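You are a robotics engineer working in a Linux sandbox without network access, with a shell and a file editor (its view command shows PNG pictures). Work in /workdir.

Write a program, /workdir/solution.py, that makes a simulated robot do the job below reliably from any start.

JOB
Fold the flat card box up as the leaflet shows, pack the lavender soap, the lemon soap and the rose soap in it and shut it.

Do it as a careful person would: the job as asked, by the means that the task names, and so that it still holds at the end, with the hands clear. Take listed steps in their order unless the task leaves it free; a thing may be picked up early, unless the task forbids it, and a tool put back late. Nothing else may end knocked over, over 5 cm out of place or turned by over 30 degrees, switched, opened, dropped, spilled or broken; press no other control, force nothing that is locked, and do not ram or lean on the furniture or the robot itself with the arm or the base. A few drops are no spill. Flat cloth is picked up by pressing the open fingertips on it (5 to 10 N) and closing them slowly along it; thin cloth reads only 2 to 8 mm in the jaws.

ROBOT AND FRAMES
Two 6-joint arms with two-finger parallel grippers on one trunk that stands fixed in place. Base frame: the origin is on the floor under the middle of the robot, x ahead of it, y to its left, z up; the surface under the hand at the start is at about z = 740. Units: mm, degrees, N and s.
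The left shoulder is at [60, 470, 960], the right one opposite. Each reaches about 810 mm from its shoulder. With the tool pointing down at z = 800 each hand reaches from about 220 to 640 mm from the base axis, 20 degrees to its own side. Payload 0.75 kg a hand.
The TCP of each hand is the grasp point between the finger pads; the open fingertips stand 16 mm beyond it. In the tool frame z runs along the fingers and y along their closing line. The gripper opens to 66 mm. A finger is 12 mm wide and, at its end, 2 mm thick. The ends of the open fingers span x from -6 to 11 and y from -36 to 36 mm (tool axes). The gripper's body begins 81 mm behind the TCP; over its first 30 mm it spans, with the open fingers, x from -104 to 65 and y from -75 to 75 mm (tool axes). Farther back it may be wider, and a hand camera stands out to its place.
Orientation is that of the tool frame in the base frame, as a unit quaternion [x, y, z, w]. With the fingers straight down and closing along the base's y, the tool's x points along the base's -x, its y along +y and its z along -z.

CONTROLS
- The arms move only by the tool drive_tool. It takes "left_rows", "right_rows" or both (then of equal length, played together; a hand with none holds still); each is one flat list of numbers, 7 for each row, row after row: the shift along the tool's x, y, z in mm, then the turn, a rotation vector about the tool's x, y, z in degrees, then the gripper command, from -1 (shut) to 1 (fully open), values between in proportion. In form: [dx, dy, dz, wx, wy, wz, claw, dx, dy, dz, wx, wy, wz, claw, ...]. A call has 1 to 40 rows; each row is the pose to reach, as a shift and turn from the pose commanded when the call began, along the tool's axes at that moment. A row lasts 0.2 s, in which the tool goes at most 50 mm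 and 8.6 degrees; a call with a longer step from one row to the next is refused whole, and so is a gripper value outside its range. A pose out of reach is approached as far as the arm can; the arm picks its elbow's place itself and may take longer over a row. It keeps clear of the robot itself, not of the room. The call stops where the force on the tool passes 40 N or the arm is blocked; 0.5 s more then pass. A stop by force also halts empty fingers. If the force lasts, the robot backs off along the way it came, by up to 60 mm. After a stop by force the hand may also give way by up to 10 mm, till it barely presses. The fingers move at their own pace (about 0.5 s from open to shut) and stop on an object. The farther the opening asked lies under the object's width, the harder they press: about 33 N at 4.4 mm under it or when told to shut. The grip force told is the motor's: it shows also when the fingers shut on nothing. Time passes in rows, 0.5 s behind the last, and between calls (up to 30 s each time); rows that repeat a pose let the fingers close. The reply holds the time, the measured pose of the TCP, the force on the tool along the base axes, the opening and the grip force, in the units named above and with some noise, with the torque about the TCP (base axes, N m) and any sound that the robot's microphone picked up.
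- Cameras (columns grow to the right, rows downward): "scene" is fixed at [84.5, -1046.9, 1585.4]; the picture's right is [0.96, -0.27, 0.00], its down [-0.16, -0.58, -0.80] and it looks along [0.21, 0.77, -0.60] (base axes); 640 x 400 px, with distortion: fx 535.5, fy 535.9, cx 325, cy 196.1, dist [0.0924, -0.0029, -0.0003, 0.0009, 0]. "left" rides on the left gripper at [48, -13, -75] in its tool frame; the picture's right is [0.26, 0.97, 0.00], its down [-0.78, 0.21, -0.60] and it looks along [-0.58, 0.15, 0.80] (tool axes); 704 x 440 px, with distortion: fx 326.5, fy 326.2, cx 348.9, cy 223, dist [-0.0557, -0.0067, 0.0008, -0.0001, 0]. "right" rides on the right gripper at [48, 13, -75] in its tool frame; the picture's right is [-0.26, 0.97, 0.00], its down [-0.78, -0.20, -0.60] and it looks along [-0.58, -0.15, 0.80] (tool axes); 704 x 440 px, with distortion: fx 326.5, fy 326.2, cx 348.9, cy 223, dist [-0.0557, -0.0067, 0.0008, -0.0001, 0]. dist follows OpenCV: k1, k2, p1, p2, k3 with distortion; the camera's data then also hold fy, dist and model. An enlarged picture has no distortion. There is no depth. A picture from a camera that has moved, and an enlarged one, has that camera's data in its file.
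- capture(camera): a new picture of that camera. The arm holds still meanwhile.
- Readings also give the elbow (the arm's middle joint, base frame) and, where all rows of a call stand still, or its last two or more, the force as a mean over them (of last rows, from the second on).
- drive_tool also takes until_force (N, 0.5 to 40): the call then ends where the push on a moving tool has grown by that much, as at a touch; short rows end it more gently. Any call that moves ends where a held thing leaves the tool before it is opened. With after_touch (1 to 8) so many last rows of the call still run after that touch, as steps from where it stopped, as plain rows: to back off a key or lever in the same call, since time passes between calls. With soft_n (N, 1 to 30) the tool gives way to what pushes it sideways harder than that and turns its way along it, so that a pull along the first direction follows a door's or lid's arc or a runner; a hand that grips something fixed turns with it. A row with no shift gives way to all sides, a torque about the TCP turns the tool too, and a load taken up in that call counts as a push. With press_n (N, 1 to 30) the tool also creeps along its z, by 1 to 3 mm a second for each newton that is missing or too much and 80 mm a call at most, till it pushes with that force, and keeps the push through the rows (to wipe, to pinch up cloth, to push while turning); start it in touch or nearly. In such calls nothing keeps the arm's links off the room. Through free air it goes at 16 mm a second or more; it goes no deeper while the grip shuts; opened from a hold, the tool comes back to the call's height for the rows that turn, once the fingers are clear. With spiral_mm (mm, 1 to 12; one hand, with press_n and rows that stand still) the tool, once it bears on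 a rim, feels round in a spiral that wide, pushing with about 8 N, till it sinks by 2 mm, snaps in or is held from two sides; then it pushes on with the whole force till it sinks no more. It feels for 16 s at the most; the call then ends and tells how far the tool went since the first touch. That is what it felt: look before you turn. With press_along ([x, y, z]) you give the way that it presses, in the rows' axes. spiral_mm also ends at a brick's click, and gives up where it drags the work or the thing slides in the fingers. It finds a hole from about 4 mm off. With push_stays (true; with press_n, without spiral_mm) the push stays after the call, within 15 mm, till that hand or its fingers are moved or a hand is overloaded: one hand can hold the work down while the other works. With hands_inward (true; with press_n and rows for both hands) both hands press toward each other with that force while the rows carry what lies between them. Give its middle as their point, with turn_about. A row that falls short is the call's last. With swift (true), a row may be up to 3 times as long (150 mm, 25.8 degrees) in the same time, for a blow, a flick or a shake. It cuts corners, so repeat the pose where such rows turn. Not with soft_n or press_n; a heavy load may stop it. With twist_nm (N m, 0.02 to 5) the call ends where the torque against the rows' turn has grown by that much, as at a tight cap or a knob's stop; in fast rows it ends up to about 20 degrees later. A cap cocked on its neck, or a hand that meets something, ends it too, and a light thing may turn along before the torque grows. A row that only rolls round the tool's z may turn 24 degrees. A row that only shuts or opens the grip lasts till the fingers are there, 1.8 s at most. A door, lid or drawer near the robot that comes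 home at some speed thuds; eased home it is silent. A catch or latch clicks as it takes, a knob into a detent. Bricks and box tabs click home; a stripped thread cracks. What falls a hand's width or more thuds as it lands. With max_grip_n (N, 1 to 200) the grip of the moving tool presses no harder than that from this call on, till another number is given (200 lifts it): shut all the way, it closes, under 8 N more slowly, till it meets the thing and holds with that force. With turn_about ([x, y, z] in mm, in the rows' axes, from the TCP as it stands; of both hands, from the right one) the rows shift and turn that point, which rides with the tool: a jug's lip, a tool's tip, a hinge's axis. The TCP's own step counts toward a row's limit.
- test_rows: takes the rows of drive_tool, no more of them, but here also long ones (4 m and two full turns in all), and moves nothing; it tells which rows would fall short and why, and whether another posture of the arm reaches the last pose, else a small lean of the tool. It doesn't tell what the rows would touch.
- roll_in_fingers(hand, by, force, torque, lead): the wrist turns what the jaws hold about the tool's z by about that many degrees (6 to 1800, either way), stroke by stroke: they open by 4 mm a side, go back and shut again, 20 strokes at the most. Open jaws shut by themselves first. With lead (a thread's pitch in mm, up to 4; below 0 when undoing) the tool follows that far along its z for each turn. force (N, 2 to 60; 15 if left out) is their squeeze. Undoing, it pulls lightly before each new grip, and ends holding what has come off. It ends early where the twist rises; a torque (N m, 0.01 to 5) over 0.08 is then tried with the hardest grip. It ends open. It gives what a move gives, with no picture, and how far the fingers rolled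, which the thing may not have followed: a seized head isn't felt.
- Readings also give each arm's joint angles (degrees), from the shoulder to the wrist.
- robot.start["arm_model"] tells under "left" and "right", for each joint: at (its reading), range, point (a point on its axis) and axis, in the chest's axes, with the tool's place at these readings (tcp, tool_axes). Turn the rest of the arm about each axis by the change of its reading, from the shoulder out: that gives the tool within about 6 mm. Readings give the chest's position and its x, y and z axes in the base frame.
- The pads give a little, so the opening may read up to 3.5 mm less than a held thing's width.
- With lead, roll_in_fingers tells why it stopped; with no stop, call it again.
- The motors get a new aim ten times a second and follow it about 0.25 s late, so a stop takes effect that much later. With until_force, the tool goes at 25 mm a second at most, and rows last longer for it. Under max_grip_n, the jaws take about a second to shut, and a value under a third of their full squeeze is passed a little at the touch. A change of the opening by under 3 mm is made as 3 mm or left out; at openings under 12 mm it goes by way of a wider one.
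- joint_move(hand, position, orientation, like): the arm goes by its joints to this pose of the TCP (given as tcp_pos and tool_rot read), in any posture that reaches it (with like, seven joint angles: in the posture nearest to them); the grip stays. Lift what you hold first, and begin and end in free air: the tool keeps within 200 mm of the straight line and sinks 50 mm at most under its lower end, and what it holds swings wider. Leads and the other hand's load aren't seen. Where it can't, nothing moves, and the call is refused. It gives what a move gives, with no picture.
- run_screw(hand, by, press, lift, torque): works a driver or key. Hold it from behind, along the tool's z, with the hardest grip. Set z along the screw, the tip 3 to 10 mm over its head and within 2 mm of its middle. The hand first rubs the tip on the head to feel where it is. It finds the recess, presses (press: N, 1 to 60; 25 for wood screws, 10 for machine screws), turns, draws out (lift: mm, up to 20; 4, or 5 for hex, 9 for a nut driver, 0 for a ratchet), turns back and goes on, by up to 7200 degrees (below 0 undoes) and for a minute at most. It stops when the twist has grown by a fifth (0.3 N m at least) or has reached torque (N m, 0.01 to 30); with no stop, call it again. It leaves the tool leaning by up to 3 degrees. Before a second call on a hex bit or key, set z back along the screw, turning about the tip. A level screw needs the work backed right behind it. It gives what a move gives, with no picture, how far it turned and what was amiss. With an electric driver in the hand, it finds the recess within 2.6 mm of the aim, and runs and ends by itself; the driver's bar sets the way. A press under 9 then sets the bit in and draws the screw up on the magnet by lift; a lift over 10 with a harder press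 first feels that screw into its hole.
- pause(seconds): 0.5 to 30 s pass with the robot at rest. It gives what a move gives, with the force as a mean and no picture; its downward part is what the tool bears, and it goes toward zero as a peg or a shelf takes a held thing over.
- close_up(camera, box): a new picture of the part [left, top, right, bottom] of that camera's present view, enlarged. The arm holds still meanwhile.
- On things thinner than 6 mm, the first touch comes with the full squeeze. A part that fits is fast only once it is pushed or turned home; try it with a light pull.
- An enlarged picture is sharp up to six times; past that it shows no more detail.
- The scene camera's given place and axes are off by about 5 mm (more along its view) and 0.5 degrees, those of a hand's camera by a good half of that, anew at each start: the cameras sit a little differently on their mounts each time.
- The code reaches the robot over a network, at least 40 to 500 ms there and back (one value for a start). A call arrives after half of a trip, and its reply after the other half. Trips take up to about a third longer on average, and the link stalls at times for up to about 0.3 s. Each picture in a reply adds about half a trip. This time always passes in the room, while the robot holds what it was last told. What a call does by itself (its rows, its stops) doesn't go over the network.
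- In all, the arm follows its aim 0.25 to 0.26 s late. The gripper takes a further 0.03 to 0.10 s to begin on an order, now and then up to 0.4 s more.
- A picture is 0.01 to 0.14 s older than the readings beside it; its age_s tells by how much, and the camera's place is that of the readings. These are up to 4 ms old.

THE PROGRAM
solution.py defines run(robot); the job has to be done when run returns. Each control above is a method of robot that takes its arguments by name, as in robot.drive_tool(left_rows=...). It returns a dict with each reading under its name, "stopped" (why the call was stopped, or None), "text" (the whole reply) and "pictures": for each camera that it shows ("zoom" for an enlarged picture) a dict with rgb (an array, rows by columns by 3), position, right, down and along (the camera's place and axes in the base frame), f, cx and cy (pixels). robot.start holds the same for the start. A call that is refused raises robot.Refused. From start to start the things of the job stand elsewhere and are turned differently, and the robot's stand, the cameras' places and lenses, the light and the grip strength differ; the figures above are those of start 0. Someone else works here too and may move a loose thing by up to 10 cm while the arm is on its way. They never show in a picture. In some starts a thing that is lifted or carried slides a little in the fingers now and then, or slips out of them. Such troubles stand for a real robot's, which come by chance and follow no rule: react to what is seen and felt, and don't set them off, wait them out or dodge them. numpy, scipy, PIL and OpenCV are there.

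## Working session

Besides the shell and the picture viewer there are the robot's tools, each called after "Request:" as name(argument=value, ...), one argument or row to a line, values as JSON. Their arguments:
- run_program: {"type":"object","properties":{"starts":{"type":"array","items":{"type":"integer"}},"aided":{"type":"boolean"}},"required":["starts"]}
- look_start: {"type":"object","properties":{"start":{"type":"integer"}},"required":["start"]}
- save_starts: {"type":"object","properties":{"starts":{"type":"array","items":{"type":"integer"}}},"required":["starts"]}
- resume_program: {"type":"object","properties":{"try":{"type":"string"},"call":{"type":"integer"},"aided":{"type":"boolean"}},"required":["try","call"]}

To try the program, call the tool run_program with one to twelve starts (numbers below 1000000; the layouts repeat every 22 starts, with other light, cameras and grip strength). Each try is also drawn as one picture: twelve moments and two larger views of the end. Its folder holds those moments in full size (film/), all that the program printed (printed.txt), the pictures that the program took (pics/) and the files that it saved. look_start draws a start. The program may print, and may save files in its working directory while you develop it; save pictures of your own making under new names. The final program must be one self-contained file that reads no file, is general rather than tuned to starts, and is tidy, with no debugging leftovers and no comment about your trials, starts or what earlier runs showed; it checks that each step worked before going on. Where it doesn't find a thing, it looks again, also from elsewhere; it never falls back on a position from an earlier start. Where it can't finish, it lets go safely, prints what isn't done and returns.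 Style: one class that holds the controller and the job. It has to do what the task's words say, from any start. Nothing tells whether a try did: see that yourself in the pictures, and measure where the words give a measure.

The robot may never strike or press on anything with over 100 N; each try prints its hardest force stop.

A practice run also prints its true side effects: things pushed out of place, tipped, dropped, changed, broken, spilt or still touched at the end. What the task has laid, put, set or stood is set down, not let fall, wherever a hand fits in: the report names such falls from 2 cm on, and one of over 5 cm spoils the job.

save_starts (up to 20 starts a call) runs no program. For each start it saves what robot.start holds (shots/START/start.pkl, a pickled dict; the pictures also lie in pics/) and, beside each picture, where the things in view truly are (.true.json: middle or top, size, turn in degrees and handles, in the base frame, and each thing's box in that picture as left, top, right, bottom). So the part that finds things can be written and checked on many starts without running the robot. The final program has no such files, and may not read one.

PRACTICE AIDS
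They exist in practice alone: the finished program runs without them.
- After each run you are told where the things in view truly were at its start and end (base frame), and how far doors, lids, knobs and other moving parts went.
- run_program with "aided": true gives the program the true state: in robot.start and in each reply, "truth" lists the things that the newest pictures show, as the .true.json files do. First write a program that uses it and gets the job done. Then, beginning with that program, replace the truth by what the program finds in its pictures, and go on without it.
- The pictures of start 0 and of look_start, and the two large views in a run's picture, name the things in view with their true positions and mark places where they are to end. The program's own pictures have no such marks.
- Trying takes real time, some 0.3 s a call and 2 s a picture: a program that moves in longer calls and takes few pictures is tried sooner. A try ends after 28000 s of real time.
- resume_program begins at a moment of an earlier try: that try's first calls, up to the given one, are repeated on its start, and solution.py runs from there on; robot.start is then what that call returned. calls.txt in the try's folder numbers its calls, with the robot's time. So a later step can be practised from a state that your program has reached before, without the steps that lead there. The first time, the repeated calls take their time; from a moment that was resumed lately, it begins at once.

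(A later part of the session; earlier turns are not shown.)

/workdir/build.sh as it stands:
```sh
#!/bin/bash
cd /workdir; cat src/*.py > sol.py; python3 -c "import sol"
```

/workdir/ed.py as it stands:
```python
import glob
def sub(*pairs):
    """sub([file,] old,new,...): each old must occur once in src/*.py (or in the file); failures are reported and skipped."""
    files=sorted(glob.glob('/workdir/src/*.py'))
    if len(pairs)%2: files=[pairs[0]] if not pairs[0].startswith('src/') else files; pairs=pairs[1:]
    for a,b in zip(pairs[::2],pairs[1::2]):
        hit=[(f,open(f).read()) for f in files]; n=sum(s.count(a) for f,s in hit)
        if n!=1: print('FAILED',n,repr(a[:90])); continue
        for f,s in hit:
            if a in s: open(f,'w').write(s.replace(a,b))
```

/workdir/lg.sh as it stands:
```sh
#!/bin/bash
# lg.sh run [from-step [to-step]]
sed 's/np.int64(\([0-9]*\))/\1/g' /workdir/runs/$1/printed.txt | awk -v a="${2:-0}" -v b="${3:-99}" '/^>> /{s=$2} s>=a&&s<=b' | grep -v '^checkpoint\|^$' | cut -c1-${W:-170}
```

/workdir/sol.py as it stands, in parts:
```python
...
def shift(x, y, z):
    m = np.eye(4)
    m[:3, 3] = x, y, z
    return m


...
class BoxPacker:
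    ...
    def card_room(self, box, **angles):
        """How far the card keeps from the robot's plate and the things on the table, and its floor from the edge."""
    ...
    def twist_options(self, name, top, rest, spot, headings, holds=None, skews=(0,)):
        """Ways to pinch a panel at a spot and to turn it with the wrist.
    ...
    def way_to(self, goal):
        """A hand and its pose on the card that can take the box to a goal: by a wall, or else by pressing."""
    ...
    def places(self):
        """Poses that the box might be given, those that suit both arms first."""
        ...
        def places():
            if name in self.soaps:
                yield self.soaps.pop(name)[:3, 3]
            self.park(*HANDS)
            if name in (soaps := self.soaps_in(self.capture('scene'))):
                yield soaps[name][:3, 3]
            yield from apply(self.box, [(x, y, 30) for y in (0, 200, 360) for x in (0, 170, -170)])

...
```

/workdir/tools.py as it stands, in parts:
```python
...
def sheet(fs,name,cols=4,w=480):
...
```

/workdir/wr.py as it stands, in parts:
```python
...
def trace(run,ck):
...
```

View /workdir/v/s.png

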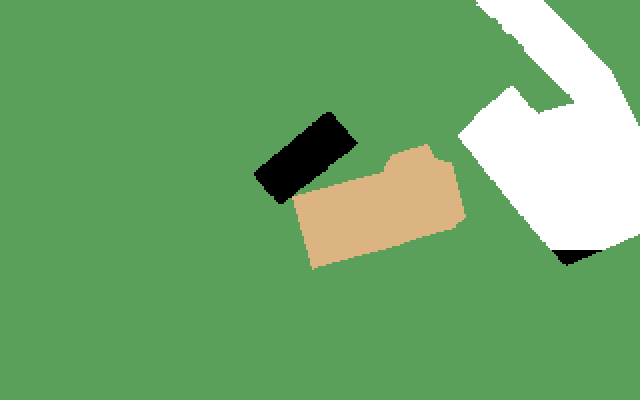

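```bash
cd /workdir && cat > /tmp/e.py <<'EOF'
from ed import sub
sub("def twist_options(self, name, top, rest, spot, headings, holds=None, skews=(0,)):","def twist_options(self, name, top, rest, spot, headings, holds=None):",
"product(skews, headings, (90, -90))","product((0, 18, 34), headings, (90, -90))",
"FLAT_SPOTS, (0, 18, 34)),","FLAT_SPOTS),",
'''        found = np.array(list(product(range(250, 470, 15), range(-240, 121, 20), turns)), float)
''','''        found = np.array(list(product(range(250, 470, 15), range(-240, 121, 20), turns)), float)
        found += self.random.uniform(-1, 1, 3) * [7, 10, 6 * (len(turns) > 1)] * bool(self.again)
''',
'''        """Plans a step, and first moves the box if the step cannot be done where it lies."""
        for _ in range(3):
            plan = planner(self.box, step)
            if plan.margin > 3:
                return plan
            found, tried = [], 0
            for goal in self.places():
                if self.card_room(goal) > 12:
                    margin, tried = planner(goal, step).margin, tried + 1
                    if margin > 4 and (way := self.way_to(goal)):
''','''        """Plans a step, and first moves the box if the step cannot be done where it lies."""
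        for least in (3, 3, 2, 1):
            plan = planner(self.box, step)
            if plan.margin > least:
                return plan
            found, tried = [], 0
            for goal in self.places():
                if self.card_room(goal) > max(12 - 2 * self.again, 6):
                    margin, tried = planner(goal, step).margin, tried + 1
                    if margin > max(4 - self.again, 2) and (way := self.way_to(goal)):
''')
EOF
python3 /tmp/e.py; ./build.sh; (timeout 1500 python3 dry2.py "(139,142,138,143,149,122,132,133,134,135,140,145,146)" "(1,)" > v/dry_a.txt 2>&1 &) ; ./lg.sh 070_start143 15 15; ./lg.sh 070_start142 15 15;  ./lg.sh 070_start140 15 15
```

```text
>> 15 shut the lid real 1881 cpu 56
  ['bw', 'lid'] m 5 right hold [ 0. 93. 20.] tilt 0 k [ -30. -271.  135.] q [ 22.  10. 109.  50.  66. -18.] call 364
   fit [57, 54, 12] {} [ 1.8  1.9 -1.9]
 7:-2/-1/6 9:-0/-1/4 12:-1/-1/5 16:0/-1/8 19:2/-0/8 30:0/-0/8 42:-1/-1/9 54:-0/-1/9 65:-0/-2/9 73:-0/-2/8
 86:20/8/30  ! 1042.4 stopped in row 4 (right hand): the force on the tool passed its limit at 43 N (the readings are from after the stop); the commanded pose is now the 
Trouble: stopped in row 4 (right hand): the force on the tool passed its limit at 43 N (the readings are from after the stop); the commanded pose is now the measured one
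 T! [360.0, -58.0, 741.0] 14.0 tilt 0 s+ 91 s- 90 fe+ 90 fe- 90 fw 90 wt 95 iw 85 lid 78 w+ 89 w- 90 flap 92
 M! [356.  -59.  740.7  14.5] s+ 92 s- 92 fe+ 90 fe- 90 be+ 90 be- 90 fw 90 wt 90 iw 90 bw 90 lid 86 w+ 90 w- 90 flap 76 t 1042.4 call 389
  soaps {'lavender': ([404.0, -103.0, 754.0], -75.0, 0), 'lemon': ([337.0, -105.0, 754.0], 105.0, 0), 'rose': ([351.0, -20.0, 754.0], 14.0, 0)}
   fit [82, 43, 76, 76] {'bw': 96, 'lid': 73} [  0.5 -11.9  -1.5]
Trouble: there is no place for the box where the hands can work on it
 T! [360.0, -58.0, 741.0] 14.0 tilt 0 s+ 91 s- 90 be+ 89 be- 89 wt 95 bw 86 lid 82 w+ 89 w- 90 flap 88
 M! [359.5 -70.4 740.7  13. ] s+ 92 s- 92 fe+ 90 fe- 90 be+ 90 be- 90 fw 90 wt 90 iw 90 bw 96 lid 73 w+ 90 w- 90 flap 76 t 1056.3 call 396
  soaps {'lavender': ([404.0, -103.0, 754.0], -75.0, 0), 'lemon': ([337.0, -106.0, 754.0], 105.0, 0), 'rose': ([351.0, -21.0, 754.0], 14.0, 0)}
   fit [146, 109, 146, 144] {'bw': 90, 'lid': 79} [ 3.   4.  -0.1]
Trouble: there is no place for the box where the hands can work on it
FAILED shut the lid
 T! [360.0, -58.0, 741.0] 14.0 tilt 0 s+ 91 s- 90 fe- 90 be+ 89 be- 89 wt 95 bw 86 lid 82 w+ 89 w- 90 flap 88
 M! [361.4 -65.8 740.7  12.9] s+ 92 s- 92 fe+ 90 fe- 90 be+ 90 be- 90 fw 90 wt 90 iw 90 bw 90 lid 79 w+ 90 w- 90 flap 76 t 1086.1 call 400
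  soaps {'lavender': ([404.0, -103.0, 754.0], -75.0, 0), 'lemon': ([337.0, -106.0, 754.0], 105.0, 0), 'rose': ([351.0, -21.0, 754.0], 14.0, 0)}
end t 1110.5 real 2106
>> 15 shut the lid real 2059 cpu 68
  ['bw', 'lid'] m 10 right hold [ 0. 93. 20.] tilt 0 k [   0. -278.  124.] q [ 26.  -5. 129.  58.  42.  -3.] call 394
   fit [149, 151, 153] {} [-4.4 -1.6  0.8]
 7:-2/-1/6 9:0/-1/6 12:1/-0/5 16:1/0/7 20:-0/-0/8 30:-1/-1/8 42:-0/-1/9 54:-1/-2/9 65:0/-1/9 73:0/-1/9
 86:-1/-0/7 89:-2/-1/9 89:-1/-2/4   fit [260, 130, 264, 264] {'lid': 91} [ 2.3 -0.2 -0.1]
 T [360.0, -80.0, 741.0] -11.0 tilt 0 s+ 91 s- 91 be+ 90 be- 90 wt 82 iw 97 bw 87 lid 93 w+ 91 w- 90 flap 87
 M [356.7 -80.8 741.5  -9.6] s+ 95 s- 93 fe+ 90 fe- 90 be+ 90 be- 90 fw 90 wt 90 iw 90 bw 90 lid 91 w+ 90 w- 90 flap 76 t 1219.3 call 426
  soaps {'lavender': ([314.0, -114.0, 754.0], -103.0, 0), 'lemon': ([384.0, -132.0, 754.0], 80.0, 0), 'rose': ([366.0, -45.0, 754.0], -13.0, 0)}
DONE
 T! [360.0, -80.0, 741.0] -11.0 tilt 0 s+ 91 s- 91 be+ 90 be- 90 wt 82 iw 97 bw 87 lid 93 w+ 91 w- 90 flap 87
 M! [356.7 -80.8 741.5  -9.6] s+ 95 s- 93 fe+ 90 fe- 90 be+ 90 be- 90 fw 90 wt 90 iw 90 bw 90 lid 91 w+ 90 w- 90 flap 76 t 1219.3 call 427
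  soaps {'lavender': ([314.0, -114.0, 754.0], -103.0, 0), 'lemon': ([384.0, -132.0, 754.0], 80.0, 0), 'rose': ([366.0, -45.0, 754.0], -13.0, 0)}
end t 1224.4 real 2230
>> 15 shut the lid real 1747 cpu 65
  ['bw', 'lid'] m 10 right hold [-0. 93. 20.] tilt 0 k [   0. -280.  122.] q [ 23.  -9. 133.  58.  43.  -5.] call 353
   fit [188, 188, 189] {} [ 0.2 -2.1 -0.3]
 7:-2/-2/6 9:-1/-2/5 13:0/-2/5 17:1/-1/7 20:0/-1/7 30:-0/-1/8 42:1/1/8 54:-0/0/8 65:-1/-0/10 73:1/0/8
 86:-0/-0/6 89:2/1/4 89:-1/0/5   fit [318, 396, 377, 382] {'lid': 87} [-3.9 -0.6  0.5]
 T [349.0, -100.0, 741.0] -12.0 tilt 0 s+ 91 s- 91 be+ 90 be- 90 wt 82 iw 97 bw 87 lid 93 w+ 89 w- 89 flap 87
 M [ 349.1 -101.4  740.8  -11.4] s+ 93 s- 94 fe+ 90 fe- 90 be+ 90 be- 90 fw 90 wt 90 iw 90 bw 90 lid 87 w+ 90 w- 90 flap 76 t 973.4 call 384
  soaps {'lavender': ([302.0, -136.0, 754.0], -101.0, 0), 'lemon': ([371.0, -153.0, 754.0], -102.0, 0), 'rose': ([357.0, -65.0, 754.0], 168.0, 0)}
DONE
 T! [349.0, -100.0, 741.0] -12.0 tilt 0 s+ 91 s- 91 be+ 90 be- 90 wt 82 iw 97 bw 87 lid 93 w+ 89 w- 89 flap 87
 M! [ 349.1 -101.4  740.8  -11.4] s+ 93 s- 94 fe+ 90 fe- 90 be+ 90 be- 90 fw 90 wt 90 iw 90 bw 90 lid 87 w+ 90 w- 90 flap 76 t 973.4 call 385
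  soaps {'lavender': ([302.0, -136.0, 754.0], -101.0, 0), 'lemon': ([371.0, -153.0, 754.0], -102.0, 0), 'rose': ([357.0, -65.0, 754.0], 168.0, 0)}
end t 976.8 real 1900
```

```bash
cd /workdir && ls runs/070_start143/pics/*.png | tail -9; ls runs/070_start143/film; grep -n "" runs/070_start143/calls.txt | sed -n 364,392p | cut -c1-120; python3 - <<'EOF'
import tools,glob
f=sorted(glob.glob('runs/070_start143/pics/*.png'))
tools.sheet(f[-7:-1],'s',3,560)
EOF
```

```text
runs/070_start143/pics/405_left.png
runs/070_start143/pics/415_left.png
runs/070_start143/pics/416_zoom.png
runs/070_start143/pics/420_right.png
runs/070_start143/pics/442_zoom.png
runs/070_start143/pics/448_right.png
runs/070_start143/pics/449_zoom.png
runs/070_start143/pics/453_right.png
runs/070_start143/pics/454_zoom.png
00_0s.png
01_31s.png
02_76s.png
03_120s.png
04_170s.png
05_239s.png
06_384s.png
07_539s.png
08_701s.png
09_826s.png
10_965s.png
11_1111s.png
364:364 984.2 s close_up
365:365 987.5 s drive_tool
366:366 990.4 s drive_tool
367:367 993.6 s drive_tool
368:368 993.7 s capture
369:369 997.3 s drive_tool
370:370 1003.8 s drive_tool
371:371 1005.1 s drive_tool
372:372 1006.6 s drive_tool
373:373 1008.6 s drive_tool
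374:374 1010.5 s drive_tool
375:375 1014.5 s drive_tool
376:376 1020.0 s drive_tool
377:377 1021.7 s drive_tool
378:378 1023.3 s drive_tool
379:379 1025.0 s drive_tool
380:380 1026.4 s drive_tool
381:381 1027.8 s drive_tool
382:382 1031.9 s drive_tool
383:383 1033.5 s drive_tool
384:384 1035.5 s drive_tool
385:385 1037.6 s drive_tool
386:386 1039.8 s drive_tool
387:387 1040.8 s drive_tool
388:388 1042.4 s drive_tool
389:389 1042.5 s close_up
390:390 1044.6 s drive_tool
391:391 1045.5 s joint_move
392:392 1048.8 s drive_tool
```

View /workdir/v/s.png

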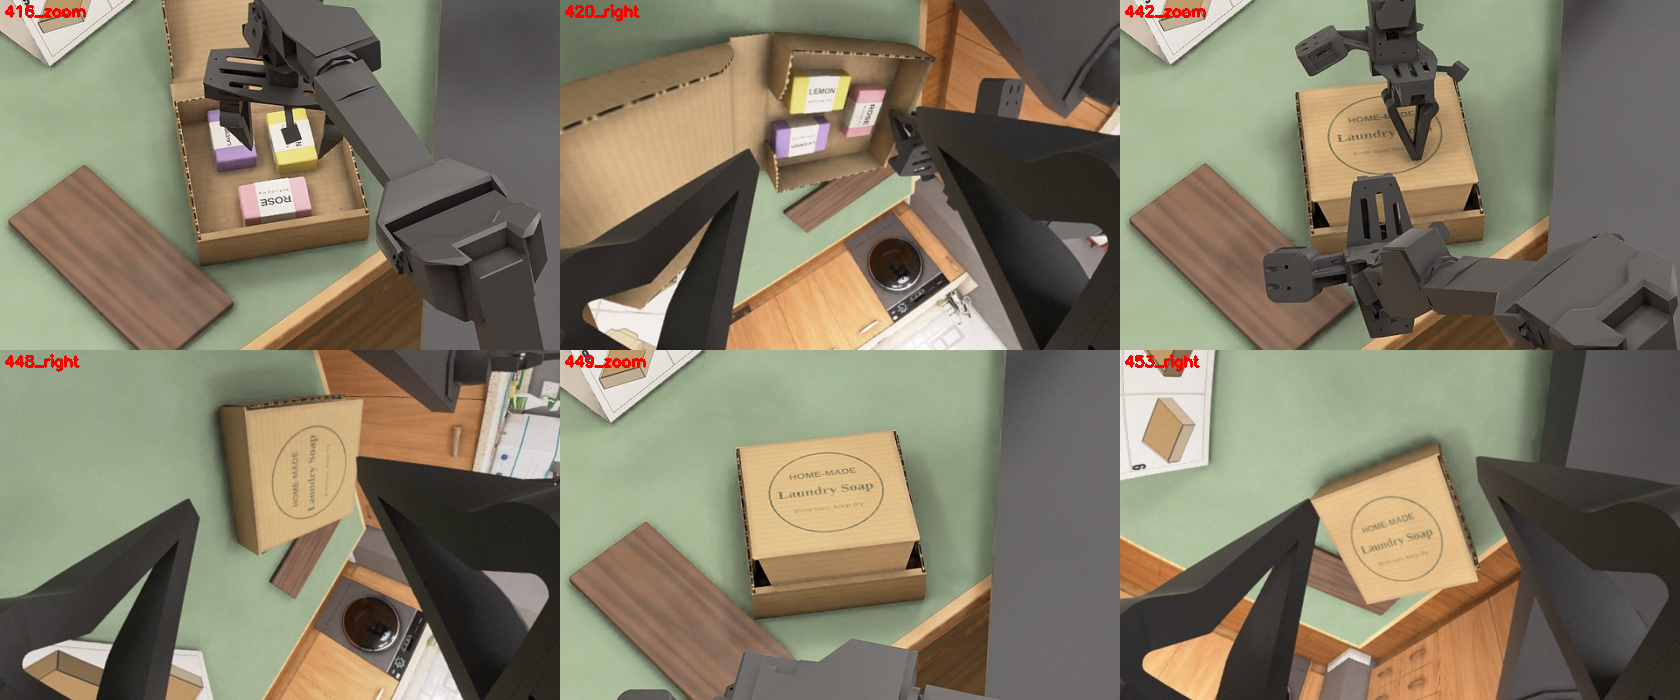

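```bash
cd /workdir && cat > tt.py <<'EOF'
"""tt.py run ck a b x y yaw: both tips in the box's frame"""
from wr import *
run,ck,a,b=sys.argv[1],sys.argv[2],int(sys.argv[3]),int(sys.argv[4]); x,y,t=map(float,sys.argv[5:8])
for i,j,r,cmd,k in trace(run,ck):
    if a<=i<=b:
        j.box=shift(x,y,j.box[2,3])@rz(t); print(i,*['%s %s F%s'%(h[0],j.tip(h),(np.array(r[h+'_contact_force'])@j.box[:3,:3]).round()) for h in HANDS])
EOF
python3 tt.py 070_start143 15 380 388 356 -59 14.5; echo; python3 tt.py 070_start140 15 369 378 349.1 -101.4 -11.4; echo;  python3 tt.py 070_start142 15 410 419 356.7 -80.8 -9.6; ./lg.sh 070_start143 14 14 | tail -8; cat v/dry_a.txt
```

```text
380 l [105.1 489.  301.2] F[ 4. -1.  1.] r [-29.   13.5 102.6] F[-7. -5.  2.]
381 l [105.1 489.2 301.2] F[ 4. -3.  2.] r [-28.9  19.6  87. ] F[-6. -5.  2.]
382 l [ 29.9 135.8 101.6] F[ 2. -1.  3.] r [-28.4  20.   86.8] F[-4. -4.  1.]
383 l [ 31.9 104.2  80.5] F[-2.  5.  4.] r [-28.1  20.1  86.8] F[-5. -3.  2.]
384 l [33.  76.2 77.7] F[-4.  9.  4.] r [-27.9  20.2  86.8] F[-3. -2.  2.]
385 l [30.8 81.3 58.2] F[0. 1. 4.] r [-27.3  26.7  81.3] F[ -9. -11.  18.]
386 l [ 28.6 137.3 106. ] F[ 2. -6. -6.] r [-26.6  27.5  81.4] F[ -8. -10.  16.]
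387 l [ 28.3 138.  105. ] F[ 1. -5. -6.] r [-23.9  30.6  80.8] F[-12. -12.  24.]
388 l [ 27.7 138.2 105.1] F[-0.  1. -2.] r [-23.8  33.   83.2] F[-2. -2.  3.]

369 l [-120.2  525.7  302.9] F[ 5. -0.  1.] r [  4.9  14.6 102.2] F[-4. -9.  2.]
370 l [-120.3  525.8  302.9] F[ 5. -1.  1.] r [ 5.4 21.  87.9] F[-3. -7.  3.]
371 l [  6.4 134.7 101.5] F[-6.  4.  3.] r [ 5.2 21.4 87.5] F[-2. -7.  1.]
372 l [  5.2 104.   80.7] F[-7.  5.  3.] r [ 5.  21.4 87.1] F[-2. -7.  2.]
373 l [ 7.  78.4 78.4] F[-7.  9.  3.] r [ 5.  21.5 87.1] F[-2. -5.  1.]
374 l [ 4.1 80.7 56.1] F[0. 1. 2.] r [ 4.6 26.5 71.6] F[-4. -6.  5.]
375 l [  5.  135.1 101.8] F[ 7. -5. -5.] r [ 4.6 27.3 70.9] F[-3. -6.  3.]
376 l [  4.8 135.2 101.8] F[ 8. -5. -5.] r [ 4.7 28.8 60.1] F[-3. -4.  4.]
377 l [  4.7 135.3 101.9] F[ 6. -5. -5.] r [ 4.9 29.7 54.1] F[2. 1. 4.]
378 l [  4.7 135.4 102. ] F[ 7. -5. -5.] r [ 3.5 28.6 51.3] F[-2. -4.  2.]

410 l [-106.   512.2  298.8] F[ 6. -0.  1.] r [ -0.1   1.4 122. ] F[-5. -7.  2.]
411 l [-106.1  512.2  298.8] F[ 5. -1.  2.] r [  0.2  13.1 103.1] F[-4. -7.  2.]
412 l [-106.4  512.2  298.8] F[6. 0. 2.] r [-0.  19.  87.2] F[-4. -8.  2.]
413 l [  1.2 134.3 102.1] F[-2.  2.  2.] r [-0.6 19.8 87.1] F[-3. -7.  2.]
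414 l [ -1.4 104.6  77.5] F[-7.  5.  4.] r [-0.6 20.  87.1] F[-2. -5.  2.]
415 l [ 0.4 77.9 74.4] F[-8.  9.  3.] r [-0.7 20.2 87.1] F[-2. -5.  1.]
416 l [-2.2 80.2 54.3] F[3. 0. 2.] r [-0.7 25.  71.8] F[-3. -6.  6.]
417 l [ -1.9 135.  101.1] F[ 8. -6. -5.] r [-0.6 25.5 70.4] F[-2. -5.  4.]
418 l [ -2.8 135.7 101.5] F[ 7. -4. -5.] r [-1.1 26.3 59.2] F[-4. -3.  5.]
419 l [ -2.9 135.9 101.6] F[ 7. -4. -5.] r [-1.8 25.4 50.8] F[-4. -7.  4.]
   see rose [467.8  82.7 772.7  52.8]
   see rose [468.1  85.  772.7  53.2]
   set down left [ 0.  40.   9.5] tilt 0 gap 45.1
   fit [102, 102, 102] {} [0.6 1.1 0.2]
   see rose [343.3 -22.3 764.2  16.4]
 T [356.0, -56.0, 741.0] 17.0 tilt 0 s+ 91 s- 90 fe+ 90 fe- 90 be+ 86 be- 86 fw 90 wt 81 iw 98 flap 77
 M [354.8 -61.4 740.7  16.4] s+ 92 s- 92 fe+ 90 fe- 90 be+ 90 be- 90 fw 90 wt 90 iw 90 bw 31 lid 4 w+ 90 w- 90 flap 76 t 982.6 call 364
  soaps {'lavender': ([403.0, -101.0, 754.0], -74.0, 0), 'lemon': ([335.0, -104.0, 754.0], 107.0, 0), 'rose': ([345.0, -18.0, 754.0], 16.0, 0)}
```

```bash
cd /workdir && python3 - <<'EOF'
import re,glob,numpy as np,collections
np.set_printoptions(precision=1,suppress=True,linewidth=200)
by=collections.defaultdict(list); rows=[]
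for d in sorted(glob.glob('runs/070_*')):
    st=0; last=None; E=[]
    for l in open(d+'/printed.txt'):
        l=re.sub(r'np.int64\((\d+)\)',r'\1',l)
        if l.startswith('>>'): st=int(l.split()[1]); last=None
        for m in re.finditer(r'fit \[([\d, ]+)\]',l): last=max(map(int,m[1].split(','))); by[st].append(last)
        if m:=re.match(r' T (\[.*?\]) (\S+)',l): T=np.r_[eval(m[1])[:2],float(m[2])]
        if m:=re.match(r' M \[(.*?)\]',l):
            M=np.array(m[1].split(),float)[[0,1,3]]
            if st in (1,2,7,10,11,12,13,14,15) and last: E.append((st,last,*(M-T)))
    E=np.array(E); E[:,2:]-=np.median(E[:,2:],0); rows+=list(E)
for s,v in by.items(): print(s,np.percentile(v,[0,10,25,50,90]).round())
R=np.array(rows)
for a,b in ((50,80),(80,100),(100,130),(130,180),(180,999)):
    m=(R[:,1]>=a)&(R[:,1]<b); print(a,b,m.sum(),np.percentile(np.hypot(R[m,2],R[m,3]),[50,90,100]),np.percentile(abs(R[m,4]),[50,90,100]))
EOF
cat v/dry_a.txt
```

```text
1 [ 94. 117. 128. 144. 207.]
2 [ 72. 120. 161. 190. 245.]
3 [115. 122. 138. 178. 221.]
4 [ 46.  59. 108. 156. 232.]
5 [143. 158. 164. 176. 201.]
6 [ 90. 128. 151. 174. 208.]
7 [ 60. 110. 137. 160. 204.]
8 [ 86.  92. 118. 124. 193.]
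9 [112. 125. 140. 196. 237.]
10 [136. 144. 154. 182. 251.]
11 [ 99. 111. 131. 160. 235.]
12 [111. 129. 152. 168. 240.]
13 [125. 159. 185. 230. 295.]
14 [ 86. 118. 137. 153. 222.]
15 [ 57.  95. 146. 225. 383.]
50 80 1 [0.5 0.5 0.5] [0.3 0.3 0.3]
80 100 2 [5.  5.5 5.6] [0.3 0.5 0.6]
100 130 11 [1.6 2.9 3.3] [0.1 0.2 0.5]
130 180 34 [1.5 4.1 6.9] [0.3 0.6 0.8]
180 999 37 [1.5 4.1 9.4] [0.2 0.6 1.4]
139/1 cpu 40: s+R10 (r 355,-220,-34) s-L4 fe+R7 be+R7 (r 385,-240,-45) be-R8 (r 310,-180,-22) fe-L10 fwL10 iwL10 seatL10 (l 325,-80,3) bwR10 w+R10 (l 340,-60,15) w-R10 flapR10 lav8 lem8 ros6 lidR9 
142/1 cpu 67: s+R10 (r 355,-180,-32) s-L9 fe+R8 fe-L9 be+R7 (r 385,-220,-44) be-R10 (r 295,-140,-7) fwL10 iwL9 seatL10 (l 340,-80,5) bwR10 w+R10 (l 340,-80,16) w-R10 flapR10 lav8 lem8 ros6 (l 340,-80,4) lidR10 
138/1 cpu 41: s+R10 (r 355,-220,-45) s-L4 (r 340,-220,-9) fe+R10 fe-R10 be+R10 (r 325,-160,15) be-R10 fwL10 (l 340,-120,16) iwL10 seatL10 bwR10 w-R10 (l 325,-100,4) w+R10 flapR10 lav8 lem8 ros6 lidR10 
143/1 cpu 41: s+R10 (r 355,-180,-33) s-L9 fe+R7 fe-L8 be+R7 (r 385,-200,-33) be-R10 (r 340,-160,-20) fwL10 iwL7 seatL10 (l 355,-80,-8) bwR10 w+R10 (l 370,-80,3) w-R10 flapR10 lav8 lem6 [drag l 120] ros5 lidR10 
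```

```bash
cd /workdir; cat v/dry_a.txt | tail -30; wc -l src/*
```

```text
139/1 cpu 40: s+R10 (r 355,-220,-34) s-L4 fe+R7 be+R7 (r 385,-240,-45) be-R8 (r 310,-180,-22) fe-L10 fwL10 iwL10 seatL10 (l 325,-80,3) bwR10 w+R10 (l 340,-60,15) w-R10 flapR10 lav8 lem8 ros6 lidR9 
142/1 cpu 67: s+R10 (r 355,-180,-32) s-L9 fe+R8 fe-L9 be+R7 (r 385,-220,-44) be-R10 (r 295,-140,-7) fwL10 iwL9 seatL10 (l 340,-80,5) bwR10 w+R10 (l 340,-80,16) w-R10 flapR10 lav8 lem8 ros6 (l 340,-80,4) lidR10 
138/1 cpu 41: s+R10 (r 355,-220,-45) s-L4 (r 340,-220,-9) fe+R10 fe-R10 be+R10 (r 325,-160,15) be-R10 fwL10 (l 340,-120,16) iwL10 seatL10 bwR10 w-R10 (l 325,-100,4) w+R10 flapR10 lav8 lem8 ros6 lidR10 
143/1 cpu 41: s+R10 (r 355,-180,-33) s-L9 fe+R7 fe-L8 be+R7 (r 385,-200,-33) be-R10 (r 340,-160,-20) fwL10 iwL7 seatL10 (l 355,-80,-8) bwR10 w+R10 (l 370,-80,3) w-R10 flapR10 lav8 lem6 [drag l 120] ros5 lidR10 
  239 src/1_geo.py
  325 src/2_ctl.py
  252 src/3_vis.py
  286 src/4_plan.py
  163 src/5_fold.py
   85 src/6_move.py
  210 src/7_pack.py
   31 src/8_shut.py
  140 src/9_job.py
 1731 total
```

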